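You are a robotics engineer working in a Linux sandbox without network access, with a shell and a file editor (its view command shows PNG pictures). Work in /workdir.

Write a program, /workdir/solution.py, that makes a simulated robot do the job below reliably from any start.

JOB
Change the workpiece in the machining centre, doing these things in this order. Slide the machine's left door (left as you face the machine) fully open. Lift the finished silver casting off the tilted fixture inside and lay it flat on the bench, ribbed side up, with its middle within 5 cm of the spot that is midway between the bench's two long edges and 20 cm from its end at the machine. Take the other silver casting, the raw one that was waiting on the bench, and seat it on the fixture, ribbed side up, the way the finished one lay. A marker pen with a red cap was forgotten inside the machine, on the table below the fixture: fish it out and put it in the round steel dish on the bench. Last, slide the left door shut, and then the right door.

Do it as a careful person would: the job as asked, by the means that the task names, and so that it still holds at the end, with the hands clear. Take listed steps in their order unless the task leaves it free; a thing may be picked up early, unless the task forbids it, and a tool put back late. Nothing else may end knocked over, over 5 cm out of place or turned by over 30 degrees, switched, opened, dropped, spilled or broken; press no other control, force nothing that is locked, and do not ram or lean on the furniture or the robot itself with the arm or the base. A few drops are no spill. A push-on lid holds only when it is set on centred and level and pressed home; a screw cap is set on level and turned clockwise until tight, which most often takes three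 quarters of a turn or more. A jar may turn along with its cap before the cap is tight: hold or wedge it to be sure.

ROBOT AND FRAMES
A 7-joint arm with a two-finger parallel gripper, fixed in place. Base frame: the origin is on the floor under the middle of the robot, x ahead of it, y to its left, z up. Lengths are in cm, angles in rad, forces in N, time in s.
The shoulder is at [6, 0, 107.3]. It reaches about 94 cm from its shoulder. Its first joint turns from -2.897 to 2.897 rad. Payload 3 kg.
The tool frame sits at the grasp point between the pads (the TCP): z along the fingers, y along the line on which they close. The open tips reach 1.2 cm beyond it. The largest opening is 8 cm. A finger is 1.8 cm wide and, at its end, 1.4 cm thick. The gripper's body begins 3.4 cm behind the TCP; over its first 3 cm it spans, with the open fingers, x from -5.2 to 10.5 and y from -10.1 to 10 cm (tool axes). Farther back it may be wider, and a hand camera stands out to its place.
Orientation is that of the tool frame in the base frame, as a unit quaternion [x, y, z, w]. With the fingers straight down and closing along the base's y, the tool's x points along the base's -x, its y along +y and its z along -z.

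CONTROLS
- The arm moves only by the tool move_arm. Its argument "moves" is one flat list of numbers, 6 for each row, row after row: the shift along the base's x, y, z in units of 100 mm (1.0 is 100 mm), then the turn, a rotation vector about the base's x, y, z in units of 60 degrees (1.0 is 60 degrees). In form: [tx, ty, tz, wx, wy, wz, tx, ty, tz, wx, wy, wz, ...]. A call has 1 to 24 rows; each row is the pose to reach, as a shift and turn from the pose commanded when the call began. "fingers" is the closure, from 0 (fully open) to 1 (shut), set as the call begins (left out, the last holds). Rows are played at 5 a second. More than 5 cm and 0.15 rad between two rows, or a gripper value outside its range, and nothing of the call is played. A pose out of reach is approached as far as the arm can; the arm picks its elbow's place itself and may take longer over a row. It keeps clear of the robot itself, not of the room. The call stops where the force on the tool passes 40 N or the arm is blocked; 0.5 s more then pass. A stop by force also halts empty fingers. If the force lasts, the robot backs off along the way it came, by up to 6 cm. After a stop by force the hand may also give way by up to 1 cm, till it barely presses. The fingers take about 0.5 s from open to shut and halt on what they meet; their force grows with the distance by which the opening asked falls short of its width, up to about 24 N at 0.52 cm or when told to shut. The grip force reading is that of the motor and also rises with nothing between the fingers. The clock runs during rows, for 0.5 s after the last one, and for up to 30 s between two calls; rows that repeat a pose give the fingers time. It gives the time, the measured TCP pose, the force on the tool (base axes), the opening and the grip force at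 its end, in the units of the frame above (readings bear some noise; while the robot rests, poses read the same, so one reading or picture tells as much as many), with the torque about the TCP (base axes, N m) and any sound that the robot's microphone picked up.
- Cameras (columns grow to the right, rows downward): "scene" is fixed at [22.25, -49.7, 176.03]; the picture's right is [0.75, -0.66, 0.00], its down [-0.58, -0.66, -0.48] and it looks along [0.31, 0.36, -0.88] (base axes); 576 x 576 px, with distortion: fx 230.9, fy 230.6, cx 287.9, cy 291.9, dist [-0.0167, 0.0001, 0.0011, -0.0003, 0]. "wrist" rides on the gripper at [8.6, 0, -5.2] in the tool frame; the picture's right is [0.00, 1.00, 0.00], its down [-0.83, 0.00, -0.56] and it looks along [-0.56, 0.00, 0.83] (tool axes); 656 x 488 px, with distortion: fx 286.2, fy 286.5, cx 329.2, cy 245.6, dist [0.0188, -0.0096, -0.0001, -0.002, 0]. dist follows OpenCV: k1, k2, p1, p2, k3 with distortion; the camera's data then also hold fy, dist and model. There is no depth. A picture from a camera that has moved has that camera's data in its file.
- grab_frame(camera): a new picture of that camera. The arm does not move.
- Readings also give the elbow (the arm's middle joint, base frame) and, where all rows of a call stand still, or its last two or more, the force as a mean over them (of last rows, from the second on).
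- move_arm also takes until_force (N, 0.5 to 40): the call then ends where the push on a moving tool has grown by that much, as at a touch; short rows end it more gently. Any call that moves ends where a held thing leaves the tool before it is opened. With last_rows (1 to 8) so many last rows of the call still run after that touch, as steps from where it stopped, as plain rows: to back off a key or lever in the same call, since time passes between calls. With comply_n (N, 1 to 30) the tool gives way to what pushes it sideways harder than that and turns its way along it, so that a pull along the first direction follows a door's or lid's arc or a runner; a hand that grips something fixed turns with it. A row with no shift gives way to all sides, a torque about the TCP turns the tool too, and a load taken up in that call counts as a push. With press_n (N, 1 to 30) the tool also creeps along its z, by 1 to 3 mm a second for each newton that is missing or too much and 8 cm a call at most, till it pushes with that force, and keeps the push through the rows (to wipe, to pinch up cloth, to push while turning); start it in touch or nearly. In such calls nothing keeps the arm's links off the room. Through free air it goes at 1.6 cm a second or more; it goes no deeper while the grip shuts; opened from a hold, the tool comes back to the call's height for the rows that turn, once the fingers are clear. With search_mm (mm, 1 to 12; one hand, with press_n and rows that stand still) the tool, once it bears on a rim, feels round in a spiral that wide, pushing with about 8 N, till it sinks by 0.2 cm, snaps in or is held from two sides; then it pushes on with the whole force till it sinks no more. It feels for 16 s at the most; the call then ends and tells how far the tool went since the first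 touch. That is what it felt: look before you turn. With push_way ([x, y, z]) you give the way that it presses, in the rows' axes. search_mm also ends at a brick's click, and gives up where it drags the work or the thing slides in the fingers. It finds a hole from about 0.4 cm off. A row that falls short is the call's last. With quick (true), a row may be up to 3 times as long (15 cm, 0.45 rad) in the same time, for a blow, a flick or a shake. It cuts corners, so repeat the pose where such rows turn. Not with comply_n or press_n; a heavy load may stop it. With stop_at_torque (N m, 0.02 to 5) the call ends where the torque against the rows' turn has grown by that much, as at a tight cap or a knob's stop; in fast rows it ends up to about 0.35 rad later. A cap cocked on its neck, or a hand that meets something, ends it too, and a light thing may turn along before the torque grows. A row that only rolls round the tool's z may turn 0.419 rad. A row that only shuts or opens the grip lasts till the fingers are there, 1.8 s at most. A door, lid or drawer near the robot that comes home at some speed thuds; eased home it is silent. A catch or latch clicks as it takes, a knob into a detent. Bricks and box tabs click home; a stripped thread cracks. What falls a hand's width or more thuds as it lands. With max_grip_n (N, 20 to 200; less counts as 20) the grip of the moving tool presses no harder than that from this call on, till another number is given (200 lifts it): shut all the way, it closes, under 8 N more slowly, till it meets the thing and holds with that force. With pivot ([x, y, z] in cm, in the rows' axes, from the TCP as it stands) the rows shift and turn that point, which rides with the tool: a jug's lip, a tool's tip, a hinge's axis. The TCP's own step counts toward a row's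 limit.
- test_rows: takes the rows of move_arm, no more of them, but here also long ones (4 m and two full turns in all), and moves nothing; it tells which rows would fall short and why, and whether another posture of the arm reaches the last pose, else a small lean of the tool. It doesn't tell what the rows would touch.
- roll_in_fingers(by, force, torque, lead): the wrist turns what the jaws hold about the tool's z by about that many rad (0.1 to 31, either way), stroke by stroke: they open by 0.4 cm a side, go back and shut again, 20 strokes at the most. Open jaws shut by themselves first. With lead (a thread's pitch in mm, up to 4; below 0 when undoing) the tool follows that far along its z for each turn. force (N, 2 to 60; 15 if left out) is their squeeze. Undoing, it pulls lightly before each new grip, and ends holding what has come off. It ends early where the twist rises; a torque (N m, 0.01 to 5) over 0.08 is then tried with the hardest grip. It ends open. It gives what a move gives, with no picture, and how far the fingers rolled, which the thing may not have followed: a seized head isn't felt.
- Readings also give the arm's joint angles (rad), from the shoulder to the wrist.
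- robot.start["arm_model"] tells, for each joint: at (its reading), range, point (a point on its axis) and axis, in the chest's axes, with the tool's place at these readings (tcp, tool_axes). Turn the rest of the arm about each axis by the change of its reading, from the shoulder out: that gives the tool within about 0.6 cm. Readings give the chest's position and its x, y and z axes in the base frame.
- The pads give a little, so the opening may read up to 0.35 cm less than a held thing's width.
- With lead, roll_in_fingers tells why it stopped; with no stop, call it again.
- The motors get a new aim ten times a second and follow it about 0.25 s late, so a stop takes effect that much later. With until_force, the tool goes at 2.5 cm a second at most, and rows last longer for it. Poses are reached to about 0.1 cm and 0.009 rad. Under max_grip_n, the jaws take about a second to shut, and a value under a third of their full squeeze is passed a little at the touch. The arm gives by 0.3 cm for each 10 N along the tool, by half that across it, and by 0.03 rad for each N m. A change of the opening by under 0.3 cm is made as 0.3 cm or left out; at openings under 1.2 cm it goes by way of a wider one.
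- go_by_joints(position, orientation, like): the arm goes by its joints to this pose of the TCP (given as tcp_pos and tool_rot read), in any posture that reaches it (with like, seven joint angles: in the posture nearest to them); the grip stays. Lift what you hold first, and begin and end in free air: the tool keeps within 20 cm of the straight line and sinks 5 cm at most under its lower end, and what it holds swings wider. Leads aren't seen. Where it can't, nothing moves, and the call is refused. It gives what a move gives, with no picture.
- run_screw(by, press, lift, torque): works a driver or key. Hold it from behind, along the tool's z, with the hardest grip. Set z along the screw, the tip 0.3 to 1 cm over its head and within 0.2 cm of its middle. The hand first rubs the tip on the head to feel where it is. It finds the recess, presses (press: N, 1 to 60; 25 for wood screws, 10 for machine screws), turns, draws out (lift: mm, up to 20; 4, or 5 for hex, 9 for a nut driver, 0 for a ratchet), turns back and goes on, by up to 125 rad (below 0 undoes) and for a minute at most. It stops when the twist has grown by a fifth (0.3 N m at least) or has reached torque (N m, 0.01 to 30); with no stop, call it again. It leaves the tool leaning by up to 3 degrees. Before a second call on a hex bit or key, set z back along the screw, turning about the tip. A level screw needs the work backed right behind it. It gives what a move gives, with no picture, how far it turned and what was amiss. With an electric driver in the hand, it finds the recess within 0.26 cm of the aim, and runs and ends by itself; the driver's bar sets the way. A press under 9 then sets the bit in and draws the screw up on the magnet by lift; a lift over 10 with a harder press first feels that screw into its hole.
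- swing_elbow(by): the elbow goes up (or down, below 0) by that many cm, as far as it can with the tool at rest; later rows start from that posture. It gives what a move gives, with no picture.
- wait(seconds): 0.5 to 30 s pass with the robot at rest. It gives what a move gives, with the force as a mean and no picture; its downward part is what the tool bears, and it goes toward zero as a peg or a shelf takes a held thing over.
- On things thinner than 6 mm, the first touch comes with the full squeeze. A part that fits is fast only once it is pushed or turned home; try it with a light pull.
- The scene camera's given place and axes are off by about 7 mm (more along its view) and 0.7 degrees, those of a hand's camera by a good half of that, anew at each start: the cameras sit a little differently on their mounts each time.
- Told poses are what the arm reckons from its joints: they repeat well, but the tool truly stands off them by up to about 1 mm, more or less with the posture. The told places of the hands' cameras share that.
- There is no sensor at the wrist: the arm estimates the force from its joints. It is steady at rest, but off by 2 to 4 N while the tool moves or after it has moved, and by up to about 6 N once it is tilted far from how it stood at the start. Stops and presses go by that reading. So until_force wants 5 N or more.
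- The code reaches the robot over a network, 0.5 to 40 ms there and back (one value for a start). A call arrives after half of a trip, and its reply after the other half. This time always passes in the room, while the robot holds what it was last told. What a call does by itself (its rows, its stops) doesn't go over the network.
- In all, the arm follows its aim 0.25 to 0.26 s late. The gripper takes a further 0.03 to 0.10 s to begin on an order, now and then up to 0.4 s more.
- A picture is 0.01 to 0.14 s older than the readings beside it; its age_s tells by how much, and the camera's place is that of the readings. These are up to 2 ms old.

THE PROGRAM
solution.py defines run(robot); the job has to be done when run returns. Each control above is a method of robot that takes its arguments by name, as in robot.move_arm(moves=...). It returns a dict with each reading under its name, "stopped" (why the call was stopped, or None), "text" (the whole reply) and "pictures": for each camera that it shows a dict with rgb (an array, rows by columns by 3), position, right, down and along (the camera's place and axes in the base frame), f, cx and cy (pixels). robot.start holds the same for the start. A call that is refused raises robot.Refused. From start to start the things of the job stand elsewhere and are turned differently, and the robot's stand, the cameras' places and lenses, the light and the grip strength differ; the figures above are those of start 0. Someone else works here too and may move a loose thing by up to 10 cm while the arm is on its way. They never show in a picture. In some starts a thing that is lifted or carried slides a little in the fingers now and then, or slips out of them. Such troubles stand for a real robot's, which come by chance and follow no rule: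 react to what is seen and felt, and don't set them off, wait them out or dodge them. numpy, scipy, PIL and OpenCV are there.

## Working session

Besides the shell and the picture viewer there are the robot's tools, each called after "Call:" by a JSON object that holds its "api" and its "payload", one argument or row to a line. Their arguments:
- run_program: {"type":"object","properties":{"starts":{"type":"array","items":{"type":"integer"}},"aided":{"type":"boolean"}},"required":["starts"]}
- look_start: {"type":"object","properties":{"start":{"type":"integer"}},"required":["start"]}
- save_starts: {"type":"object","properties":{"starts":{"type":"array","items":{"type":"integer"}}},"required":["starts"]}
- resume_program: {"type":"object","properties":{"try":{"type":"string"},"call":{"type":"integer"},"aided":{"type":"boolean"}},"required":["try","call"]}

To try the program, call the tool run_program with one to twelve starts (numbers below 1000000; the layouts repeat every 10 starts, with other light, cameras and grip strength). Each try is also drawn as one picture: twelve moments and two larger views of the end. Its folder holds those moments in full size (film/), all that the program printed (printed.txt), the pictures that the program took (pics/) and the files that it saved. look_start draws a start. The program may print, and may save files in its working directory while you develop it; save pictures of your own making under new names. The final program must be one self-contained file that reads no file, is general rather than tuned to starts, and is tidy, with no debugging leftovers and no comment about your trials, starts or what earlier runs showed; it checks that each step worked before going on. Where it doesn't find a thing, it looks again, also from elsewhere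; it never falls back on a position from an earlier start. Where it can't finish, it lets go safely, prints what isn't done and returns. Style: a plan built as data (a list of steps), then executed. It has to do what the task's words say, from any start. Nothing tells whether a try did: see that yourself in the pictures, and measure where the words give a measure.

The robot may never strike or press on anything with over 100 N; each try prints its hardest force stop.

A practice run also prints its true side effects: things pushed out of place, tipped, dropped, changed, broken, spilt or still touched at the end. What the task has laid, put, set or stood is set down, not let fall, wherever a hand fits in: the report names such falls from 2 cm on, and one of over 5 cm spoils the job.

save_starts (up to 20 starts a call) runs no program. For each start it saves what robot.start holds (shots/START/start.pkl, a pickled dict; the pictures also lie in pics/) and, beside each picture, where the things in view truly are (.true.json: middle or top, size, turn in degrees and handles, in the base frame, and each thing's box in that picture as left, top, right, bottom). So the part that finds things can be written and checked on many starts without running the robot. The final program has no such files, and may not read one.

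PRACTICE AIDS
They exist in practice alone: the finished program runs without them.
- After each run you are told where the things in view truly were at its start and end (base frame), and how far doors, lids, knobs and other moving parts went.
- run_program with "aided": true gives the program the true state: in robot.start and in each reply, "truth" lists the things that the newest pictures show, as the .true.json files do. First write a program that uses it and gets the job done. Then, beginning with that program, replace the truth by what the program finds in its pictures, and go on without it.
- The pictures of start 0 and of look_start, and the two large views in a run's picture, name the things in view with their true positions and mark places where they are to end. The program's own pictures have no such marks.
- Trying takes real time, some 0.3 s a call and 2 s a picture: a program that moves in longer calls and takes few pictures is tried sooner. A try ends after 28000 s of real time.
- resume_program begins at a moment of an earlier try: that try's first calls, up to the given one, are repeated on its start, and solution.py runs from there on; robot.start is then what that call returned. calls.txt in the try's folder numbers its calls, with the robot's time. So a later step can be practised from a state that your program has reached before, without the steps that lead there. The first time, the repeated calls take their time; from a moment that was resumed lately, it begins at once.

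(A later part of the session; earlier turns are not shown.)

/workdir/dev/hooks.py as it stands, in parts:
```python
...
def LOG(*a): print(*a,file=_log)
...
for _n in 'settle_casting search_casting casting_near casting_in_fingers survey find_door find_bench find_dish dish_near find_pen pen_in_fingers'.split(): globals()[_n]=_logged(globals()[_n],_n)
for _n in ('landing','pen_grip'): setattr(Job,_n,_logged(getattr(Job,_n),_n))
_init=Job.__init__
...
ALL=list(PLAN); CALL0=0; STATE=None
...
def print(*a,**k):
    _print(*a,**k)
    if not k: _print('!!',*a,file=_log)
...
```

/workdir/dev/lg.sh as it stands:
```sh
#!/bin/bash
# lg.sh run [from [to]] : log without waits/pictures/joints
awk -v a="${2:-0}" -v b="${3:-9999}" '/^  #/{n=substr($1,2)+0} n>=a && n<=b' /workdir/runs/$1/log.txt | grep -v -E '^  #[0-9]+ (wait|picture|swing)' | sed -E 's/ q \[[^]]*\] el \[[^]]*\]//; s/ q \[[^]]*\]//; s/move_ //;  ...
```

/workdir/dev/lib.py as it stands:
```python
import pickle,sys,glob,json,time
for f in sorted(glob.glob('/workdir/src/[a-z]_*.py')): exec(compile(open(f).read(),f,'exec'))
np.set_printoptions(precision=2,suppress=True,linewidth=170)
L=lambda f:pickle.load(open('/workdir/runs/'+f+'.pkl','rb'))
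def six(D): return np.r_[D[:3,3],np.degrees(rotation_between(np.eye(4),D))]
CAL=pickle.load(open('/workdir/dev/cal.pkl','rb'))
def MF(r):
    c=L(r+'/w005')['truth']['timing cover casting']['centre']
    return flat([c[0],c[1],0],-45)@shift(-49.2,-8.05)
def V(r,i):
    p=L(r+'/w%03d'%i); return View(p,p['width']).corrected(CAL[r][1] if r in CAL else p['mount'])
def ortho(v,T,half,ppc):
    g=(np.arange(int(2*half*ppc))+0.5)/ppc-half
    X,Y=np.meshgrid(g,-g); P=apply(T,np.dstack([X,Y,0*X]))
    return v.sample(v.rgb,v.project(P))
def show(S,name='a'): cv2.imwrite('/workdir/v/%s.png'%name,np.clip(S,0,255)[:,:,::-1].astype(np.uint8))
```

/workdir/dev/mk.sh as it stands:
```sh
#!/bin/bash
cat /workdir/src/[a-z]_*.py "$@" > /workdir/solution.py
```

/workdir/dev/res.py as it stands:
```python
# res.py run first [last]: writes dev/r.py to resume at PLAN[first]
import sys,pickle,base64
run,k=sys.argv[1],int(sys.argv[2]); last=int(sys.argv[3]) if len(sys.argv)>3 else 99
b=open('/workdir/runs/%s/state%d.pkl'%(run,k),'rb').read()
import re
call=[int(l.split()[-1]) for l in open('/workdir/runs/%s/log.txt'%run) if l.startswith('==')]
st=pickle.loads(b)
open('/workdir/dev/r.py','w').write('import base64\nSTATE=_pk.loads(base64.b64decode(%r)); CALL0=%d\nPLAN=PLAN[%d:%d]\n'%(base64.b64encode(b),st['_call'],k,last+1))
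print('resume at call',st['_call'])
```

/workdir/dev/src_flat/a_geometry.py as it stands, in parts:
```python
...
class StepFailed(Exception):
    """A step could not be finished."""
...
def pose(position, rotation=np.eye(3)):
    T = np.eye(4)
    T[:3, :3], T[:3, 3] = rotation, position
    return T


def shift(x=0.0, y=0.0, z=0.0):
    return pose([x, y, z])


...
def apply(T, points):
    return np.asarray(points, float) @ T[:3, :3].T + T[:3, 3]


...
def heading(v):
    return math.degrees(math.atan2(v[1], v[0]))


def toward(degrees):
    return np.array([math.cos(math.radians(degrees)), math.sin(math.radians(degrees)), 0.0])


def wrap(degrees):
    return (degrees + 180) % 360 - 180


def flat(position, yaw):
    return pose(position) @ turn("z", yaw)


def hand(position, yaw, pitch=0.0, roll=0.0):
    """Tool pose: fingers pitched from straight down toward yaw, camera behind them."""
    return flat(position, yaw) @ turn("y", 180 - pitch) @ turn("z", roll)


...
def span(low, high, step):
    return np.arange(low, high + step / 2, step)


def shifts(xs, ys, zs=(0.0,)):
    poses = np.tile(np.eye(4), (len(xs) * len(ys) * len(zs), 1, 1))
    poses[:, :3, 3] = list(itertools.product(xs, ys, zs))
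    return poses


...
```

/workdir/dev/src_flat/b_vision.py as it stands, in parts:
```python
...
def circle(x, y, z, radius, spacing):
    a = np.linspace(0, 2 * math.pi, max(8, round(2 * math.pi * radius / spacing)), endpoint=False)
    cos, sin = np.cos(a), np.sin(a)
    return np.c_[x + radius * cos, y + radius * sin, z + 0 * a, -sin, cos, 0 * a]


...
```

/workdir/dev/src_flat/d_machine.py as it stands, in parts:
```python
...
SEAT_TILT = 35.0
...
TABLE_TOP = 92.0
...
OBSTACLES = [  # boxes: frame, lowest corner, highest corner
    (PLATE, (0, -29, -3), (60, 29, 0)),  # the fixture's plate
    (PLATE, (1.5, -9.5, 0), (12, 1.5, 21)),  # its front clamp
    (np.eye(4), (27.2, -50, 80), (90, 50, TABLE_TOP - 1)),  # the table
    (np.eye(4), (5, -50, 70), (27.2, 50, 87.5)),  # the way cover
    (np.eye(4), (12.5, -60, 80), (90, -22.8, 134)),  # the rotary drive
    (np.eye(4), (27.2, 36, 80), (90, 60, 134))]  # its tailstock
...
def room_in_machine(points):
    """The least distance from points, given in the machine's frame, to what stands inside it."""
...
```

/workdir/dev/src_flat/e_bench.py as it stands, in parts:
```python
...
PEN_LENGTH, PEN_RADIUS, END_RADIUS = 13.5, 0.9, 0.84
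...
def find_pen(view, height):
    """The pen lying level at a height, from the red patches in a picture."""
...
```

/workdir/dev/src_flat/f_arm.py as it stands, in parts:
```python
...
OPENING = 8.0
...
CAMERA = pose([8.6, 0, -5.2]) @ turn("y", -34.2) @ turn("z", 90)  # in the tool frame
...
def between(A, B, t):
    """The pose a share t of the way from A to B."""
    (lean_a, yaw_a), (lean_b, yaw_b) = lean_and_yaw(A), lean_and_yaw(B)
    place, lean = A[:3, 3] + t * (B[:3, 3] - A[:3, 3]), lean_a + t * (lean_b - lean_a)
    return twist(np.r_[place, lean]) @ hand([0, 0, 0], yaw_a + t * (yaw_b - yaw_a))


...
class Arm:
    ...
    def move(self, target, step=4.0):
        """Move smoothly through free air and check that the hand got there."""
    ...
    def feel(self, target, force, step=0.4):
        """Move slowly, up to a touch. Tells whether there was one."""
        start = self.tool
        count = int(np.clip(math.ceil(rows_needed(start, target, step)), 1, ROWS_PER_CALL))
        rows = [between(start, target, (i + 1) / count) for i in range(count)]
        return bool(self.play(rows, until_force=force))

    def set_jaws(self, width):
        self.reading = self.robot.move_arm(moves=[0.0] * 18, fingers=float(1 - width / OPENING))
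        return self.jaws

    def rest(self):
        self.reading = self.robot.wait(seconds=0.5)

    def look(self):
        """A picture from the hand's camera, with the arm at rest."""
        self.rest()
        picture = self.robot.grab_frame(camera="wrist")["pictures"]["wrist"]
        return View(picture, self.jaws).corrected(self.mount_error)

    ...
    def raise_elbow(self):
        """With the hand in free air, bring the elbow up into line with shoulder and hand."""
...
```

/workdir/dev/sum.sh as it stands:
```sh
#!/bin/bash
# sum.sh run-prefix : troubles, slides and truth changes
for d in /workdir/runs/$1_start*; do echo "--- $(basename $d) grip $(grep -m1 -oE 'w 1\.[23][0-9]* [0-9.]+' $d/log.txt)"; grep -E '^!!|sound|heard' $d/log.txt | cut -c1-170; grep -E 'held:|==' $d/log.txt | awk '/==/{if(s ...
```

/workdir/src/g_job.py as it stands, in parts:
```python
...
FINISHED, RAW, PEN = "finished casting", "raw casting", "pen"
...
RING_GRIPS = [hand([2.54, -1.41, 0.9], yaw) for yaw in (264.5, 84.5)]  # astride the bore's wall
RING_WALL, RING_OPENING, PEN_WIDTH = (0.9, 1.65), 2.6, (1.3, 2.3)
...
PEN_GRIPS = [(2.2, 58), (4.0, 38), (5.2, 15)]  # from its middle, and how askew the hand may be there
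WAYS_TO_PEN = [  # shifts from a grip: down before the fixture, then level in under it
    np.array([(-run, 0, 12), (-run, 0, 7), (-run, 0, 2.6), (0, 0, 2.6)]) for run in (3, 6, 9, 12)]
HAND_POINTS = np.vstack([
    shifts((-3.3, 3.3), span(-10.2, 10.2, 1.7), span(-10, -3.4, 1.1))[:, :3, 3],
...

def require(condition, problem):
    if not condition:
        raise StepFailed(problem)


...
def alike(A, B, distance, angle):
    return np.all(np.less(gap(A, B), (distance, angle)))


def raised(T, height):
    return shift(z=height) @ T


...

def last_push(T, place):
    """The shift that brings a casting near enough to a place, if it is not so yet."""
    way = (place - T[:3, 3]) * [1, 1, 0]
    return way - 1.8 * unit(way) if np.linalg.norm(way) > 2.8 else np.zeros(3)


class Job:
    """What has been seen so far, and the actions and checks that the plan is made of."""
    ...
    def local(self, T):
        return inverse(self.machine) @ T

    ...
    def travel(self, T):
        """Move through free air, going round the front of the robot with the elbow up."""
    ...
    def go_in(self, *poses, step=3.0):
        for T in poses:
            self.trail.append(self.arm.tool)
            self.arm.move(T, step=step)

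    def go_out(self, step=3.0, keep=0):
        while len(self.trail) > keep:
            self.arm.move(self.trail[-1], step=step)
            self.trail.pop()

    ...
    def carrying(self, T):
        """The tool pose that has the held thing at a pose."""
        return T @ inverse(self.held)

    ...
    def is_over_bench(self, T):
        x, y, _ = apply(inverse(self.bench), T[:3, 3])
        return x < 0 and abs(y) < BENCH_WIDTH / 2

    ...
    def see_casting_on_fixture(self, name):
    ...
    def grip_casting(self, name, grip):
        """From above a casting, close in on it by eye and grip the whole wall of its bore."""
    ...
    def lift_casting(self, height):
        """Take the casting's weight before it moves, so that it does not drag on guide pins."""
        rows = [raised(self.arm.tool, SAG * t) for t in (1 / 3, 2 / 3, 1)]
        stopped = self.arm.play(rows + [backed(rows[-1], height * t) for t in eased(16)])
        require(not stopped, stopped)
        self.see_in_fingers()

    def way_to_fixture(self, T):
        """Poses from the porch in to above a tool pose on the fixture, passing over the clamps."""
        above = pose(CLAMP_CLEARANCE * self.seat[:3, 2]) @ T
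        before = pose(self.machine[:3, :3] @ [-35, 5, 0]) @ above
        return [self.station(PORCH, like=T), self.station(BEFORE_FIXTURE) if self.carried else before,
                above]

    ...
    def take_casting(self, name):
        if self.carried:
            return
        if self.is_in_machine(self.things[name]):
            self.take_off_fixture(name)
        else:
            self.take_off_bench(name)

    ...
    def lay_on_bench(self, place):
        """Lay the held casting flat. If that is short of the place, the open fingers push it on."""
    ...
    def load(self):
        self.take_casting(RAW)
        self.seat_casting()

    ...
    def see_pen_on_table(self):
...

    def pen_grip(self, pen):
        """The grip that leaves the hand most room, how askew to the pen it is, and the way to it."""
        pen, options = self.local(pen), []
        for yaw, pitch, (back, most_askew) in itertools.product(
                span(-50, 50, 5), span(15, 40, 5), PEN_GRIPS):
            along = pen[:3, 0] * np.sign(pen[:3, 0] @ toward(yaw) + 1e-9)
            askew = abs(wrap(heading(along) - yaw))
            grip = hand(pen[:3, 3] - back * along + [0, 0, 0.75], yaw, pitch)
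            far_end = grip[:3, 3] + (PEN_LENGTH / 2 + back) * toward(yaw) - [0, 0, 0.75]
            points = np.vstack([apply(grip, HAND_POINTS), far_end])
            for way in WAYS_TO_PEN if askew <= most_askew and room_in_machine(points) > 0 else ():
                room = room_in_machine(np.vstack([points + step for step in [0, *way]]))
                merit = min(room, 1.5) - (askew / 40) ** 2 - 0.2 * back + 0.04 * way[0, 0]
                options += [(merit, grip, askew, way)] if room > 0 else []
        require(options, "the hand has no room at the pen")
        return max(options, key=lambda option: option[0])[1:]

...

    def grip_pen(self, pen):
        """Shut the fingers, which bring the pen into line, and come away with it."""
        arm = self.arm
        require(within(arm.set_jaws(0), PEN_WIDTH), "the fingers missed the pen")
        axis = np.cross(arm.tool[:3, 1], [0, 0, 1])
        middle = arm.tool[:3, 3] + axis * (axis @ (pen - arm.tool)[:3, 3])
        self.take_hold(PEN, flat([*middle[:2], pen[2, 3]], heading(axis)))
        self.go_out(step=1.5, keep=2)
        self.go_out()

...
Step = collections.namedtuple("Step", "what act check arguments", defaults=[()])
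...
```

Call:
{"api": "resume_program", "payload": {
  "try": "030_start19",
  "call": 120
}}

```text
start 19: the program ran to its end; ended at 534 s after 108 calls; force stops 0; side effects: none; picture: runs/032_start19/film.png
truly, at the start (base frame, cm): left machine door middle [62.4, 6.1, 145.3], slid to 0.0 (shut 0.0, open 44.8); timing cover casting middle [78.7, -37.8, 125.5], turned -135.0 degrees; robot bench top [36.4, 105.0, 72.0], turned -135.0 degrees; raw timing cover middle [19.1, 70.1, 73.5], turned -135.0 degrees; fixture seat top [79.3, -38.6, 124.3], turned -135.0 degrees; marker pen middle [50.9, -37.9, 92.9], turned -127.0 degrees; chip dish middle [47.4, 34.7, 74.1], turned -135.0 degrees; right machine door middle [-8.3, -64.7, 145.3], slid to 44.8 (shut 0.0, open 44.8)
truly, at the end (base frame, cm): left machine door middle [94.1, 37.7, 145.3], slid to 44.8 (shut 0.0, open 44.8); timing cover casting middle [60.6, 60.9, 73.5], turned -112.0 degrees; robot bench top [36.4, 105.0, 72.0], turned -135.0 degrees; raw timing cover middle [78.8, -37.8, 125.5], turned -135.0 degrees; fixture seat top [79.3, -38.6, 124.3], turned -135.0 degrees; marker pen middle [50.9, -37.9, 92.9], turned -127.0 degrees; chip dish middle [47.4, 34.7, 74.1], turned -135.0 degrees; right machine door middle [-8.3, -64.7, 145.3], slid to 44.8 (shut 0.0, open 44.8); front piston rod middle [62.3, -32.7, 111.7], slid to 1.33 (shut 0.0, open 1.3); front fixture clamp middle [61.2, -30.6, 117.7], turned to 72.0 degrees (shut 0.0, open 72.0); tilting fixture middle [79.9, -38.4, 116.3], turned to 35.0 degrees (shut 0.0, open 35.0); left fixture clamp middle [91.7, -32.4, 133.7], turned to 72.0 degrees (shut 0.0, open 72.0); left piston rod middle [95.9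, -34.5, 129.2], slid to 1.33 (shut 0.0, open 1.3); right fixture clamp middle [74.6, -50.2, 134.1], turned to 72.0 degrees (shut 0.0, open 72.0)
truly, parts that move: left machine door slides from 0 (shut) to 448 (open) mm: 0 at the start, 0 to 448 on the way, 448 at the end; right machine door slides from 0 (shut) to 448 (open) mm: 448 at the start, 448 to 448 on the way, 448 at the end; front fixture clamp turns from 0 (shut) to 72 (open) degrees: 72 at the start, 72 to 72 on the way, 72 at the end; front piston rod slides from 0 (shut) to 13 (open) mm: 13.3 at the start, 13.3 to 13.3 on the way, 13.3 at the end; tilting fixture turns from 0 (shut) to 35 (open) degrees: 35 at the start, 35 to 35 on the way, 35 at the end; right fixture clamp turns from 0 (shut) to 72 (open) degrees: 72 at the start, 72 to 72 on the way, 72 at the end; right piston rod slides from 0 (shut) to 13 (open) mm: 13.3 at the start, 13.3 to 13.3 on the way, 13.3 at the end; left fixture clamp turns from 0 (shut) to 72 (open) degrees: 72 at the start, 72 to 72 on the way, 72 at the end
16 False [16.    8.02 82.89]
20 True [20.01  8.03 85.75]
22 True [22.05  8.05 85.78]
23 True [23.04  7.96 86.81]
24 True [23.99  8.03 91.54]
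25 True [24.98  7.98 91.55]
26 True [26.04  7.99 91.54]
27 True [27.01  8.   91.53]
29 True [29.03  8.01 92.13]
12 25 0 fwd True [34.02 12.07 93.66] model room 0.4
12 34 0 fwd True [34.93 12.02 93.57] model room 0.3
12 37 0 fwd True [35.2  12.02 93.6 ] model room 0.3
12 35 -20 fwd True [34.57 12.03 93.65] model room -0.3
12 30 -20 fwd True [34.15 12.04 93.6 ] model room -0.4
12 40 -35 fwd True [32.52 12.03 93.68] model room -0.2
12 35 -35 fwd True [33.39 12.08 93.59] model room -1.3
12 30 -35 fwd True [32.71 12.13 93.6 ] model room -1.1
12 40 35 fwd True [32.44 11.99 93.6 ] model room -0.1
12 35 35 fwd True [32.93 12.11 93.62] model room -0.9
12 30 35 fwd True [32.3  11.97 93.68] model room -0.9
12 35 45 fwd True [31.35 11.96 93.6 ] model room -0.8
```

```bash
cd /workdir/dev; cat > t29.py <<'E'
from lib import *
D=[(17,30,0,34.54),(17,40,0,35.07),(17,46,0,34.55),(17,52,0,34.2),(17,58,0,33.87),(2,40,0,35.0),(12,40,-20,34.01),(12,46,-20,33.58),(12,40,20,33.96),
(12,25,0,34.02),(12,34,0,34.93),(12,37,0,35.2),(12,35,-20,34.57),(12,30,-20,34.15),(12,40,-35,32.52),(12,35,-35,33.39),(12,30,-35,32.71),(12,40,35,32.44),(12,35,35,32.93),(12,30,35,32.3),(12,35,45,31.35)]
OBSTACLES[2]=(np.eye(4),(24.8,-50,80),(90,50,91.4)); OBSTACLES[3]=(np.eye(4),(5,-50,70),(24.8,50,86))
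def pts(bx,by,cam,cy,bump,bw):
    return np.vstack([shifts((-bx,bx),span(-by,by,by/6),span(-10,-3.4,0.55))[:,:3,3],
      shifts([-bump],(-bw,0,bw),span(-10,-3.4,0.55))[:,:3,3],
      apply(CAMERA,shifts((-cy,0,cy),span(-2.1,2.1,0.7),[cam])[:,:3,3])])
def rooms(P): return np.array([room_in_machine(apply(hand([X,Y,93.65],yaw,p),P)) for Y,p,yaw,X in D])
f=lambda x:rooms(pts(*x))
r=least_squares(f,[2.5,10,0.2,2.1,5.2,2],diff_step=0.02); print(r.x); print(f(r.x))
for x in [(2.2,10,0.3,2.1,5.5,1.0),(2.4,10,0.3,2.1,5.4,1.2)]: print(x,f(x))
E
python3 t29.py
```

```text
[ 1.63 10.72 -0.1   1.36  5.47  1.64]
[ 0.02  0.06  0.07  0.05 -0.08  0.06  0.06 -0.02  0.06  0.07 -0.01 -0.03 -0.02  0.    0.03 -0.35 -0.17  0.06 -0.01  0.17  0.  ]
(2.2, 10, 0.3, 2.1, 5.5, 1.0) [-0.01 -0.25 -0.33 -0.35 -0.48 -0.18 -0.51 -0.54 -0.46  0.06 -0.03 -0.19 -0.49  0.15 -0.71 -0.49 -0.24 -0.63 -0.49  0.07 -0.49]
(2.4, 10, 0.3, 2.1, 5.4, 1.2) [ 0.09 -0.25 -0.33 -0.35 -0.48 -0.18 -0.51 -0.54 -0.46  0.12  0.07 -0.19 -0.49  0.19 -0.71 -0.53 -0.41 -0.63 -0.49 -0.08 -0.49]
```

```bash
cd /workdir && python3 - <<'E'
p='src/d_machine.py'; s=open(p).read()
def rep(a,b):
    global s
    assert s.count(a)==1,(s.count(a),a)
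    s=s.replace(a,b)
rep('''    (np.eye(4), (27.2, -50, 80), (90, 50, TABLE_TOP - 1)),  # the table
    (np.eye(4), (5, -50, 70), (27.2, 50, 87.5)),  # the way cover
''','''    (np.eye(4), (24.8, -50, 80), (90, 50, TABLE_TOP - 0.6)),  # the table, by its front ledge
    (np.eye(4), (5, -50, 70), (24.8, 50, 86)),  # the way cover
''')
open(p,'w').write(s)
p='src/g_job.py'; s=open(p).read()
a=s.index('HAND_POINTS = np.vstack(['); b=s.index('def require(')
s=s[:a]+'''HAND_OUTLINE = [(-5.45, 1.6), (-3.3, 6), (-1.8, 10.5), (1.8, 10.5), (3.3, 6)]  # half, in tool x and y
HAND_POINTS = np.vstack([
    [(x, side * y, z) for x, y in HAND_OUTLINE for side in (-1, 1) for z in span(-10, -3.4, 0.66)],
    apply(CAMERA, shifts((-1.5, 1.5), span(-2.1, 2.1, 0.7), (-2.3, 0))[:, :3, 3]),
    *[circle(0, 0, z, 5.5, 2.5)[:, :3] for z in span(-30, -10, 2.5)]])
DEEPEST_GRIP = 34.7  # how far in under the fixture the fingers get, in the machine's frame


'''+s[b:]
a=s.index('    def pen_grip(self, pen):'); b=s.index('    def grip_pen(self, pen):')
s=s[:a]+'''    def see_pen_ahead(self):
        pen, score = find_pen(self.arm.look(), TABLE_TOP + PEN_RADIUS)
        require(score > 0.9, "the pen is not where it was seen")
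        return pen

    def lower_fingers(self, grip, way):
        """From the start of a way, bring the fingers in under the fixture and down."""
        self.go_in(*[self.machine @ pose(step) @ grip for step in way[2:]], step=1.2)
        self.trail.append(self.arm.tool)
        self.arm.feel(self.machine @ grip, 10)

    def rake_pen(self, pen):
        """Put the shut fingers behind the pen's nearer end and draw it toward the door."""
        arm, pen, way = self.arm, self.local(pen), WAYS_TO_PEN[-1]
        inward = pen[:3, 0] * np.sign(pen[0, 0])
        x, y, z = pen[:3, 3] - PEN_LENGTH / 2 * inward
        require(x < DEEPEST_GRIP - 0.5, "the pen lies too deep under the fixture")
        behind = hand([min(x + 2.5, DEEPEST_GRIP), y, z + 0.75], 0, SEAT_TILT)
        arm.move(self.machine @ pose(way[0]) @ behind, step=2)
        arm.set_jaws(0)
        self.lower_fingers(behind, way)
        drawn = shift(-4, 1.5 * inward[1]) @ self.local(arm.tool)
        arm.move(self.machine @ drawn, step=0.5)
        self.trail[-2:] = [self.machine @ raised(drawn, 3)]
        self.go_out(step=1.2, keep=2)
        arm.set_jaws(OPENING)

    def take_pen_off_table(self):
        """Grip the pen. One that lies too deep or askew is first brought round by the fingers."""
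        arm, pen = self.arm, self.see_pen_on_table()
        self.trail.append(arm.tool)
        for _ in range(10):
            arm.set_jaws(OPENING)
            options = pen_grips(self.local(pen))
            if not options:
                self.rake_pen(pen)
                pen = self.see_pen_ahead()
                continue
            _, grip, askew, way = max(options, key=lambda option: option[0])
            arm.move(self.machine @ pose(way[0]) @ grip, step=2)
            expected, pen = pen, self.see_pen_ahead()
            if not alike(pen, expected, 1.2, 8):
                continue
            self.lower_fingers(pose(self.local(pen - expected)[:3, 3]) @ grip, way)
            for width in span(2.5, 3 + askew / 20, 0.4)[::-1]:
                arm.set_jaws(width)
            if askew <= 25:
                return self.grip_pen(pen)
            arm.set_jaws(5.0)
            self.go_out(step=1.2, keep=2)
            pen = self.see_pen_ahead()
        raise StepFailed("the pen did not come into line with the hand")

'''+s[b:]
rep('''def last_push(T, place):''','''def pen_grips(pen):
    """The grips that the hand has room for, in the machine's frame: merit, pose, angle and way."""
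    options = []
    for yaw, pitch, (back, most_askew) in itertools.product(span(-50, 50, 5), (25, 30, 35), PEN_GRIPS):
        along = pen[:3, 0] * np.sign(pen[:3, 0] @ toward(yaw) + 1e-9)
        askew = abs(wrap(heading(along) - yaw))
        grip = hand(pen[:3, 3] - back * along + [0, 0, 0.75], yaw, pitch)
        far_end = grip[:3, 3] + (PEN_LENGTH / 2 + back) * toward(yaw) - [0, 0, 0.75]
        points = np.vstack([apply(grip, HAND_POINTS), far_end])
        for way in WAYS_TO_PEN if askew <= most_askew else ():
            room = room_in_machine(np.vstack([points + step for step in [0, *way]]))
            merit = min(room, 1.4) - (askew / 40) ** 2 - 0.2 * back + 0.04 * way[0, 0]
            options += [(merit, grip, askew, way)] if room > 0.3 else []
    return options


def last_push(T, place):''')
open(p,'w').write(s)
p='dev/hooks.py'; s=open(p).read()
rep("('landing','pen_grip')","('landing',)")
s+='''
_lf=Job.lower_fingers
def _lf2(self,grip,way):
    LOG('    lower',grip[:3,3],'yaw %.0f pitch %.0f run %.0f room %.1f'%(heading(grip[:3,2]),math.degrees(math.acos(-grip[2,2])),way[0,0],room_in_machine(apply(grip,HAND_POINTS))))
    return _lf(self,grip,way)
Job.lower_fingers=_lf2
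'''
open(p,'w').write(s)
E
cat > dev/t26.py <<'E'
from lib import *
def info(p):
    o=pen_grips(flat([p[0],p[1],92.9],p[2]))
    if not o: return None
    _,g,a,way=max(o,key=lambda o:o[0])
    P=apply(g,HAND_POINTS)
    r=room_in_machine(np.vstack([P+t for t in [0,*way]]))
    return r,heading(g[:3,2]),math.degrees(math.acos(-g[2,2])),np.linalg.norm(g[:2,3]-p[:2]),way[0,0],a
t=time.time()
for p in [(30.3,-2.9,90),(32.1,-7.5,43),(32.5,1,-41),(29.9,.1,138),(33.1,11.7,223),(30.9,3.6,-69),(32.1,9.1,43),(32.6,1.9,-42),(33.2,10.6,172),(29.5,-11.6,-82),(36.7,2,184),(35.7,-3,-69)]:
    print(p,np.array(info(p)))
print((time.time()-t)/11)
for h in (0,45,75,90,135):
    print('heading',h)
    for X in (29,31,33,35,37,39):
        print(X,' '.join(('%4.1f'%g[0] if g else '  --') for Y in (-18,-15,-12,-6,0,12,21) for g in [info((X,Y,h))]))
E
cd dev && python3 t26.py
```

```text
(30.3, -2.9, 90) [ 1.06 35.   35.    2.2  -6.   55.  ]
(32.1, -7.5, 43) [ 1.81 25.   25.    2.2  -3.   18.  ]
(32.5, 1, -41) [  2.1 -25.   35.    2.2  -6.   16. ]
(29.9, 0.1, 138) [  1.65 -35.    35.     2.2   -3.     7.  ]
(33.1, 11.7, 223) [ 1.47 25.   35.    2.2  -6.   18.  ]
(30.9, 3.6, -69) [  1.23 -35.    35.     2.2   -6.    34.  ]
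(32.1, 9.1, 43) [ 1.63 30.   35.    2.2  -6.   13.  ]
(32.6, 1.9, -42) [  1.98 -25.    35.     2.2   -6.    17.  ]
(33.2, 10.6, 172) [  1.88 -10.    25.     2.2   -6.     2.  ]
(29.5, -11.6, -82) [  1.39 -40.    35.     2.2   -6.    42.  ]
(36.7, 2, 184) [  1.8   5.   35.    4.  -12.    1. ]
(35.7, -3, -69) None
0.2236537283117121
heading 0
29   --  0.7  1.5  2.4  2.1  3.4  4.5
31   --  0.7  1.5  1.6  1.7  2.3  4.0
33   --   --  1.5  2.3  1.7  1.8  2.8
35   --   --  1.0  1.5  1.8  1.6  1.6
37   --   --  0.8  1.7  1.6  1.7  1.7
39   --   --  0.7  1.0  1.0  1.0  1.0
heading 45
29   --   --   --  1.8  1.4  1.4  2.0
31   --   --   --  1.4  1.6  1.9  1.4
33   --   --   --  1.5  1.5  1.5  1.5
35   --   --   --  1.6  1.6  1.6  1.6
37   --   --   --  0.4  0.4  0.3  0.4
39   --   --   --   --   --   --   --
heading 75
29   --   --   --  1.2  1.4  1.4  1.4
31   --   --   --  1.4  1.4  1.7  1.4
33   --   --   --  1.4  1.4  1.4  1.4
35   --   --   --   --   --   --   --
37   --   --   --   --   --   --   --
39   --   --   --   --   --   --   --
heading 90
29   --  1.6  1.6  1.6  1.6  1.6  1.6
31   --  0.5  0.5  0.5  0.5  0.5  0.5
33   --   --   --   --   --   --   --
35   --   --   --   --   --   --   --
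37   --   --   --   --   --   --   --
39   --   --   --   --   --   --   --
heading 135
29  0.7  1.6  1.4  1.4  1.8  1.9  1.9
31  0.7  1.2  1.4  1.9  1.9  1.6  1.3
33  0.7  1.6  1.5  1.5  1.5  1.5  1.6
35   --  0.8  1.6  1.6  1.6  1.6  1.0
37   --  0.4  0.4  0.3  0.3  0.4  0.5
39   --   --   --   --   --   --   --
```

```bash
cd /workdir && python3 - <<'E'
p='src/g_job.py'; s=open(p).read()
def rep(a,b):
    global s
    assert s.count(a)==1,(s.count(a),a)
    s=s.replace(a,b)
rep('''DEEPEST_GRIP = 34.7  # how far in under the fixture the fingers get, in the machine's frame
''','')
rep('''        x, y, z = pen[:3, 3] - PEN_LENGTH / 2 * inward
        require(x < DEEPEST_GRIP - 0.5, "the pen lies too deep under the fixture")
        behind = hand([min(x + 2.5, DEEPEST_GRIP), y, z + 0.75], 0, SEAT_TILT)
        arm.move(self.machine @ pose(way[0]) @ behind, step=2)
        arm.set_jaws(0)
        self.lower_fingers(behind, way)
        drawn = shift(-4, 1.5 * inward[1]) @ self.local(arm.tool)
        arm.move(self.machine @ drawn, step=0.5)
''','''        end = pen[:3, 3] - PEN_LENGTH / 2 * inward
        rakes = [hand(end + [depth, 0, 0.75], 0, SEAT_TILT) for depth in span(0.4, 2.4, 0.2)]
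        rakes = [T for T in rakes if room_on_way(apply(T, HAND_POINTS), way) > 0.15]
        require(rakes and pen[0, 3] > 31, "the hand has no room at the pen")
        arm.move(self.machine @ pose(way[0]) @ rakes[-1], step=2)
        arm.set_jaws(0)
        self.lower_fingers(rakes[-1], way)
        drawn = shift(-4, 1.5 * inward[1]) @ self.local(arm.tool)
        arm.feel(self.machine @ drawn, 15, step=0.3)
''')
rep('''room = room_in_machine(np.vstack([points + step for step in [0, *way]]))''','''room = room_on_way(points, way)''')
rep('''def pen_grips(pen):''','''def room_on_way(points, way):
    return room_in_machine(np.vstack([points + step for step in [0, *way]]))


def pen_grips(pen):''')
open(p,'w').write(s)
E
cd dev; grep -n '==' ../runs/029_start15/log.txt; python3 res.py 029_start15 5 5;  ./mk.sh hooks.py r.py; grep -n '#137\|#139' ../runs/029_start15/log.txt | cut -c1-100; sed -n '135,142p' ../runs/029_start15/calls.txt | cut -c1-100
```

```text
1:== find the machine | call 0
20:== open the left door | call 15
42:== find the bench, the raw casting and the dish | call 34
50:== lay the finished casting on the bench | call 37
110:== seat the raw casting on the fixture | call 74
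177:== put the pen in the dish | call 115
resume at call 115
206:  #137 move_ t=286.1 [59.5, -14.79, 105.67] F [0.8, 0.9, 0.8] w 4.98 0.2 q [-0.6 -0.   0.5  2.3 
208:  #139 picture
135 280.7 s move_arm
136 283.2 s move_arm
137 286.1 s move_arm
138 287.1 s wait
139 287.1 s grab_frame
140 288.6 s move_arm
141 290.7 s move_arm
142 291.8 s wait
```

Call:
{"api": "resume_program", "payload": {
  "try": "029_start15",
  "call": 137,
  "aided": true
}}

```text
start 15: the program ran to its end; ended at 409 s after 70 calls; force stops 0; side effects: none; picture: runs/033_start15/film.png
truly, at the start (base frame, cm): left machine door middle [62.4, 13.1, 145.3], slid to 0.0 (shut 0.0, open 44.8); timing cover casting middle [78.7, -30.8, 125.5], turned -135.0 degrees; robot bench top [36.4, 112.1, 72.0], turned -135.0 degrees; raw timing cover middle [19.1, 77.2, 73.5], turned -135.0 degrees; fixture seat top [79.3, -31.5, 124.3], turned -135.0 degrees; marker pen middle [62.6, -21.0, 92.9], turned -114.0 degrees; chip dish middle [47.4, 41.7, 74.1], turned -135.0 degrees; right machine door middle [-8.3, -57.6, 145.3], slid to 44.8 (shut 0.0, open 44.8); front fixture clamp middle [61.2, -23.5, 117.7], turned to 72.0 degrees (shut 0.0, open 72.0)
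truly, at the end (base frame, cm): left machine door middle [94.1, 44.8, 145.3], slid to 44.8 (shut 0.0, open 44.8); timing cover casting middle [59.9, 67.8, 73.5], turned -136.0 degrees; robot bench top [36.4, 112.1, 72.0], turned -135.0 degrees; raw timing cover middle [78.7, -30.8, 125.5], turned -135.0 degrees; fixture seat top [79.3, -31.5, 124.3], turned -135.0 degrees; marker pen middle [47.4, 41.7, 76.4], turned -43.0 degrees; chip dish middle [47.4, 41.7, 74.1], turned -135.0 degrees; right machine door middle [-8.3, -57.6, 145.3], slid to 44.8 (shut 0.0, open 44.8); swarf curl middle [46.5, 40.0, 75.0], turned -51.0 degrees; swarf curl middle [45.9, 39.3, 73.9], turned -132.0 degrees; swarf curl middle [45.0, 40.3, 73.9], turned -137.0 degrees; swarf curl middle [46.9, 38.4, 73.9], turned -127.0 degrees; swarf curl middle [44.0, 41.3, 73.9], turned -127.0 degrees; swarf curl middle [48.9, 43.0, 75.0], turned -57.0 degrees; swarf curl middle [47.8, 41.3, 73.9], turned -137.0 degrees; swarf curl middle [46.9, 42.2, 73.9], turned -127.0 degrees
truly, parts that move: left machine door slides from 0 (shut) to 448 (open) mm: 0 at the start, 0 to 448 on the way, 448 at the end; right machine door slides from 0 (shut) to 448 (open) mm: 448 at the start, 448 to 448 on the way, 448 at the end; front fixture clamp turns from 0 (shut) to 72 (open) degrees: 72 at the start, 72 to 72 on the way, 72 at the end; front piston rod slides from 0 (shut) to 13 (open) mm: 13.3 at the start, 13.3 to 13.3 on the way, 13.3 at the end; right fixture clamp turns from 0 (shut) to 72 (open) degrees: 72 at the start, 72 to 72 on the way, 72 at the end; tilting fixture turns from 0 (shut) to 35 (open) degrees: 35 at the start, 35 to 35 on the way, 35 at the end; left fixture clamp turns from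 0 (shut) to 72 (open) degrees: 72 at the start, 72 to 72 on the way, 72 at the end; right piston rod slides from 0 (shut) to 13 (open) mm: 13.3 at the start, 13.3 to 13.3 on the way, 13.3 at the end
The job is done.
```

```bash
cd /workdir; dev/lg.sh 033_start15 0 46 | cut -c1-110
```

```text
== put the pen in the dish | call 115
 #1 t=290.2 [29.62 6.72 129.98] F [-0.7 -0.3 0.7] w 4.98 0.0 
 #2 t=293.4 [52.69 -16.11 118.69] F [0.3 1.2 2.1] w 4.98 0.1 
 > find_pen T[ 61.38 -29.32 92.9 ] yaw -116.0 tilt 0.0 | 1.60
 #5 t=295.8 [52.73 -16.09 118.71] F [0.8 0.7 1.3] w 7.98 0.1 
 #6 t=298.6 [56.53 -15.44 105.69] F [0.7 0.9 0.1] w 7.98 0.0 
 #7 t=300.2 [56.53 -15.43 105.69] F [0.7 0.8 0.1] w 0.0 25.5 
 lower [34.76 3.14 93.65] yaw 0 pitch 35 run -12 room 0.2
 #8 t=303.1 [56.58 -15.6 96.22] F [1.4 1.3 -0.4] w 0.0 24.5 
 #9 t=306.4 [65.04 -23.9 96.26] F [-0.3 0.5 -0.4] w 0.0 24.6 
 #10 t=308.4 [65.12 -23.97 94.63] F [-0.3 -0.1 0.2] w 0.0 24.9 row 7: the force on the tool changed by 
 truth: marker pen [58.6 -28.4 92.9] -98.0 0
 #11 t=311.9 [61.2 -22.15 94.64] F [0.5 1.6 0.6] w 0.0 24.2 
 #12 t=313.8 [61.31 -22.12 97.65] F [0.9 -0.1 -0.6] w 0.0 25.1 
 #13 t=317.1 [56.52 -15.44 105.69] F [0.1 0.2 0.4] w 0.0 24.8 
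 #14 t=318.7 [56.52 -15.44 105.68] F [0.1 0.0 0.1] w 8.0 0.0 
 > find_pen T[ 58.72 -29.35 92.9 ] yaw -100.0 tilt 0.0 | 1.29
 #17 t=320.9 [56.52 -15.44 105.68] F [0.1 -0.1 0.1] w 8.0 0.0 
 #18 t=323.2 [52.76 -20.85 105.61] F [0.1 0.4 -0.8] w 8.0 0.1 
 > find_pen T[ 58.59 -28.89 92.9 ] yaw -99.0 tilt 0.0 | 1.33
 lower [32.39 -3.1 93.65] yaw -15 pitch 35 run -9 room 1.9
 #21 t=327.3 [52.58 -20.4 96.19] F [1.1 1.0 2.0] w 8.0 0.1 
 #22 t=330.2 [58.97 -26.72 96.37] F [0.2 1.1 0.3] w 8.0 0.0 
 #23 t=332.1 [58.94 -26.72 93.62] F [0.2 0.7 1.5] w 8.0 0.1 
 #24 t=333.5 [58.94 -26.71 93.62] F [0.1 0.5 1.4] w 4.9 0.0 
 #25 t=334.6 [58.94 -26.71 93.62] F [0.2 0.4 1.5] w 4.5 0.2 
 #26 t=335.7 [58.94 -26.71 93.62] F [0.3 0.5 1.2] w 4.1 0.0 
 #27 t=337.0 [58.94 -26.71 93.62] F [0.1 0.7 1.3] w 3.7 0.0 
 truth: marker pen [59.4 -28.3 93.0] -84.0 48
 #28 t=338.4 [58.94 -26.71 93.62] F [0.3 0.5 1.3] w 3.3 0.1 
 truth: marker pen [59.1 -28.3 93.0] -82.0 36
 #29 t=339.5 [58.94 -26.71 93.62] F [0.3 0.4 1.3] w 2.9 0.0 
 #30 t=340.6 [58.94 -26.71 93.63] F [0.2 0.4 1.7] w 2.51 0.4 
 #31 t=341.9 [58.94 -26.71 93.63] F [0.4 0.5 1.3] w 5.01 0.0 
 #32 t=343.8 [58.95 -26.72 96.37] F [-0.4 1.9 0.2] w 5.01 0.1 
 #33 t=346.8 [52.65 -20.43 96.18] F [0.7 0.3 1.5] w 5.01 0.1 
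 #34 t=349.7 [52.68 -20.82 105.65] F [2.6 1.4 0.4] w 5.01 0.0 
 > find_pen T[ 59.73 -29.29 92.9 ] yaw -82.0 tilt 0.0 | 1.32
 #37 t=352.1 [52.67 -20.82 105.63] F [2.4 1.4 0.7] w 8.0 0.2 
 #38 t=354.3 [54.91 -21.12 105.57] F [-0.7 0.1 -0.2] w 8.0 0.0 
 > find_pen T[ 59.52 -29.22 92.9 ] yaw -82.0 tilt 0.0 | 1.27
 lower [31.36 -2.07 93.65] yaw -25 pitch 35 run -6 room 2.3
 #41 t=358.4 [54.69 -21.06 96.25] F [1.1 0.3 1.4] w 8.0 0.0 
 #42 t=360.7 [59.01 -25.22 96.23] F [-0.5 1.6 0.8] w 8.0 0.1 
 #43 t=362.6 [58.97 -25.26 93.65] F [0.4 0.6 0.5] w 8.0 0.1 
 #44 t=363.9 [58.97 -25.25 93.66] F [0.2 0.7 0.6] w 3.73 0.0 
 #45 t=365.2 [58.97 -25.25 93.66] F [0.3 0.5 0.4] w 3.33 0.0 
 #46 t=366.4 [58.97 -25.25 93.66] F [0.3 0.7 0.6] w 2.93 0.1 
```

```bash
cd /workdir/dev; python3 res.py 030_start19 5; cat > e14.py <<'E'
def back(job):
    job.take_casting(RAW); job.lay_on_bench(np.array([19.,68.,73.5]))
def isback(job): return not job.carried and job.is_over_bench(job.things[RAW])
PLAN=[Step('back',back,isback),ALL[4]]*12
ALL.append(PLAN[0])
E
./mk.sh hooks.py r.py e14.py
```

```text
resume at call 120
```

Call:
{"api": "resume_program", "payload": {
  "try": "030_start19",
  "call": 120,
  "aided": true
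}}

```text
start 19: the program ran to its end; ended at 2511 s after 948 calls; force stops 0; side effects: none; picture: runs/034_start19/film.png
truly, at the start (base frame, cm): left machine door middle [62.4, 6.1, 145.3], slid to 0.0 (shut 0.0, open 44.8); timing cover casting middle [78.7, -37.8, 125.5], turned -135.0 degrees; robot bench top [36.4, 105.0, 72.0], turned -135.0 degrees; raw timing cover middle [19.1, 70.1, 73.5], turned -135.0 degrees; fixture seat top [79.3, -38.6, 124.3], turned -135.0 degrees; marker pen middle [50.9, -37.9, 92.9], turned -127.0 degrees; chip dish middle [47.4, 34.7, 74.1], turned -135.0 degrees; right machine door middle [-8.3, -64.7, 145.3], slid to 44.8 (shut 0.0, open 44.8)
truly, at the end (base frame, cm): left machine door middle [94.1, 37.7, 145.3], slid to 44.8 (shut 0.0, open 44.8); robot bench top [36.4, 105.0, 72.0], turned -135.0 degrees; raw timing cover middle [78.7, -37.8, 125.5], turned -135.0 degrees; fixture seat top [79.3, -38.6, 124.3], turned -135.0 degrees; marker pen middle [50.9, -37.9, 92.9], turned -127.0 degrees; right machine door middle [-8.3, -64.7, 145.3], slid to 44.8 (shut 0.0, open 44.8); front fixture clamp middle [61.2, -30.6, 117.7], turned to 72.0 degrees (shut 0.0, open 72.0)
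truly, parts that move: left machine door slides from 0 (shut) to 448 (open) mm: 0 at the start, 0 to 448 on the way, 448 at the end; right machine door slides from 0 (shut) to 448 (open) mm: 448 at the start, 448 to 448 on the way, 448 at the end; front fixture clamp turns from 0 (shut) to 72 (open) degrees: 72 at the start, 72 to 72 on the way, 72 at the end; front piston rod slides from 0 (shut) to 13 (open) mm: 13.3 at the start, 13.3 to 13.3 on the way, 13.3 at the end; right fixture clamp turns from 0 (shut) to 72 (open) degrees: 72 at the start, 72 to 72 on the way, 72 at the end; tilting fixture turns from 0 (shut) to 35 (open) degrees: 35 at the start, 35 to 35 on the way, 35 at the end; left fixture clamp turns from 0 (shut) to 72 (open) degrees: 72 at the start, 72 to 72 on the way, 72 at the end; right piston rod slides from 0 (shut) to 13 (open) mm: 13.3 at the start, 13.3 to 13.3 on the way, 13.3 at the end
Trouble with 'seat the raw casting on the fixture': stopped in row 7: the held thing left the tool; the commanded pose is now the measured one
Trouble with 'back': stopped in row 11: the held thing left the tool; the commanded pose is now the measured one
The job is done.
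```

```bash
cd /workdir; dev/sum.sh 034 | cut -c1-150; for n in $(grep -oE '^  #[0-9]+ move.*left the tool' runs/034_start19/log.txt | awk '{print substr($1,2)}'); do dev/lg.sh 034_start19 $((n-3)) $((n+3)) | cut -c1-120; echo; done
```

```text
--- 034_start19 grip w 1.3 21.0
!! Trouble with 'seat the raw casting on the fixture': stopped in row 7: the held thing left the tool; the commanded pose is now the measured one
!! Trouble with 'back': stopped in row 11: the held thing left the tool; the commanded pose is now the measured one
!! The job is done.
   z:  0.99/-0.92 1.52/-9.32
   z:  0.9/-0.73 1.09/-2.88 1.09/-9.49 1.04/-9.4 1.12/-9.39
   z:  0.96/-0.93 1.58/-9.13
   z:  0.9/-1.39 0.93/-1.4 1.09/-7.82 1.05/-9.44 1.06/-9.4
   z:  0.99/-0.87 1.25/-7.38
   z:  0.89/-1.23 0.94/-1.32 0.92/-6.9 0.9/-7.47 0.9/-7.75
   z:  1./-1.13 1./-3.01
   z:  0.92/-1.34 0.95/-1.35 0.92/-2.02 0.92/-2.39 0.9/-2.22
   z:  0.99/-1.09 1.04/-0.45
   z:  0.9/-1.21 1.01/-3.87 1.55/-9.74 1.55/-9.86 1.55/-9.9
   z:  0.96/-1.04 0.87/-9.62
   z:  0.9/-0.15 0.88/-8.4 0.92/-9.5 0.9/-9.51 0.91/-9.62
   z:  0.95/-1.09 1.04/-0.52
   z:  0.87/-0.45 0.91/-0.86 0.91/-0.84 0.93/-1.36 0.93/-1.42 0.93/-1.66
   z:  0.98/-1.09 1.38/-9.36
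   z:  0.94/-1.22 1.14/-4.27 1.11/-9.44 1.13/-9.44 1.13/-9.48
   z:  0.95/-1.04
   z:  0.88/-1.33 1.47/-9.74 1.62/-9.94 1.66/-9.93 1.7/-10.08
   z:  0.94/-0.79 1.11/-9.7
   z:  0.91/-2.12 1.11/-5.96 1.1/-9.39 1.09/-9.42 1.09/-9.54
   z:  0.97/-0.98 1.24/-9.11
   z:  0.89/-0.71 1.08/-7.43 1.44/-9.89 1.42/-9.67 1.46/-9.76
   z:  0.98/-0.63 1.5/-9.61
   z:  0.88/-1.43 0.93/-8.25 0.98/-9.75 0.96/-9.74 0.94/-9.71
 #511 t=1476.3 [17.65 65.36 78.21] F [-0.4 -0.5 -14.6] w 1.3 21.1 
 > casting_in_fingers T[18.99 67.83 77.31] yaw -90.0 tilt 0.6 | 0.73
 held: tcp in casting [ 2.48 -1.34 0.87] [-0.32 0.51 -0.45]
 truth: raw timing cover [19.1 68.4 73.5] -90.0 0
 #514 t=1479.9 [17.65 65.41 85.28] F [-1.4 -1.0 -2.5] w 0.0 15.5 row 7: the held thing left the tool; th 
!! Trouble with 'seat the raw casting on the fixture': stopped in row 7: the held thing left the tool; the commanded pos
 #516 t=1482.5 [17.65 65.42 85.25] F [-0.5 -1.1 -3.1] w 0.0 16.1 
 #517 t=1486.6 [17.67 65.32 90.83] F [-1.4 -1.9 -2.8] w 0.0 16.1 

 #664 t=1841.0 [31.41 40.4 118.46] F [-1.0 -0.4 -13.0] w 1.27 20.9 
 truth: raw timing cover [19.4 66.8 99.5] 134.0 96
 #665 t=1845.2 [17.55 65.43 102.01] F [-0.8 -1.3 -12.6] w 1.27 21.0 
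 truth: raw timing cover [18.3 68.3 91.4] -48.0 47
 #666 t=1849.1 [17.62 65.42 93.29] F [-0.9 -0.8 -12.4] w 1.24 20.8 
 truth: raw timing cover [19.6 68.1 73.5] -66.0 0
 #667 t=1851.7 [17.54 65.58 87.67] F [-2.2 -0.7 -1.0] w 0.0 16.3 row 11: the held thing left the tool; t 
!! Trouble with 'back': stopped in row 11: the held thing left the tool; the commanded pose is now the measured one
 #669 t=1857.4 [17.55 65.52 94.8] F [-0.3 -1.8 -1.8] w 0.0 16.8 
 #670 t=1862.1 [17.57 65.44 102.1] F [-1.5 -1.4 -2.4] w 0.0 16.1 
== seat the raw casting on the fixture | call 790
```

```bash
cd /workdir/dev; cat > e15.py <<'E'
def dropper(h,t):
    done=[]
    def act(job):
        if done: return job.load()
        done.append(1); arm=job.arm; grip=RING_GRIPS[0]
        casting=job.see_casting_on_fixture(RAW); arm.set_jaws(RING_OPENING)
        porch,*way=job.way_to_fixture(casting@grip); job.travel(porch); arm.raise_elbow(); job.go_in(*way)
        job.grip_casting(RAW,grip); job.lift_casting(h)
        job.trail=job.way_to_fixture(job.carrying(job.seat))
        if t is not None:
            job.go_out(keep=2); arm.move(between(arm.tool,job.trail[-1],t))
        arm.set_jaws(2.4); arm.rest(); arm.rest(); arm.set_jaws(0)
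        raise StepFailed('dropped at %s %s'%(h,t))
    s=Step('drop',act,Job.raw_is_seated); ALL.append(s); return s
PLAN=[dropper(*a) for a in DROPS]
E
echo 'DROPS=[(2,None),(4,None),(6,None),(6,0.0),(6,0.2),(6,0.4)]' > e15a.py; ./mk.sh hooks.py r.py e15a.py e15.py
```

```text
(no output)
```

Call:
{"api": "resume_program", "payload": {
  "try": "030_start19",
  "call": 120,
  "aided": true
}}

```text
start 19: the program ran to its end; ended at 539 s after 119 calls; force stops 0; side effects: none; picture: runs/035_start19/film.png
truly, at the start (base frame, cm): left machine door middle [62.4, 6.1, 145.3], slid to 0.0 (shut 0.0, open 44.8); timing cover casting middle [78.7, -37.8, 125.5], turned -135.0 degrees; robot bench top [36.4, 105.0, 72.0], turned -135.0 degrees; raw timing cover middle [19.1, 70.1, 73.5], turned -135.0 degrees; fixture seat top [79.3, -38.6, 124.3], turned -135.0 degrees; marker pen middle [50.9, -37.9, 92.9], turned -127.0 degrees; chip dish middle [47.4, 34.7, 74.1], turned -135.0 degrees; right machine door middle [-8.3, -64.7, 145.3], slid to 44.8 (shut 0.0, open 44.8)
truly, at the end (base frame, cm): left machine door middle [94.1, 37.7, 145.3], slid to 44.8 (shut 0.0, open 44.8); timing cover casting middle [60.6, 60.9, 73.5], turned -112.0 degrees; raw timing cover middle [73.4, 0.2, 68.2], turned -116.0 degrees; fixture seat top [79.3, -38.6, 124.3], turned -135.0 degrees; marker pen middle [50.9, -37.9, 92.9], turned -127.0 degrees; chip dish middle [47.4, 34.7, 74.1], turned -135.0 degrees; right machine door middle [-8.3, -64.7, 145.3], slid to 44.8 (shut 0.0, open 44.8); front fixture clamp middle [61.2, -30.6, 117.7], turned to 72.0 degrees (shut 0.0, open 72.0)
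truly, parts that move: left machine door slides from 0 (shut) to 448 (open) mm: 0 at the start, 0 to 448 on the way, 448 at the end; right machine door slides from 0 (shut) to 448 (open) mm: 448 at the start, 448 to 448 on the way, 448 at the end; front fixture clamp turns from 0 (shut) to 72 (open) degrees: 72 at the start, 72 to 72 on the way, 72 at the end; front piston rod slides from 0 (shut) to 13 (open) mm: 13.3 at the start, 13.3 to 13.3 on the way, 13.3 at the end; right fixture clamp turns from 0 (shut) to 72 (open) degrees: 72 at the start, 72 to 72 on the way, 72 at the end; tilting fixture turns from 0 (shut) to 35 (open) degrees: 35 at the start, 35 to 35 on the way, 35 at the end; left fixture clamp turns from 0 (shut) to 72 (open) degrees: 72 at the start, 72 to 72 on the way, 72 at the end; right piston rod slides from 0 (shut) to 13 (open) mm: 13.3 at the start, 13.3 to 13.3 on the way, 13.3 at the end
Trouble with 'drop': dropped at 2 None
Trouble with 'drop': dropped at 4 None
Trouble with 'drop': stopped in row 1: the held thing left the tool; the commanded pose is now the measured one
Trouble with 'drop': the raw casting was not found on the fixture
Trouble with 'drop': the raw casting was not found on the fixture
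Trouble with 'drop': the raw casting was not found on the fixture
Not done: drop; drop; drop; drop; drop.
```

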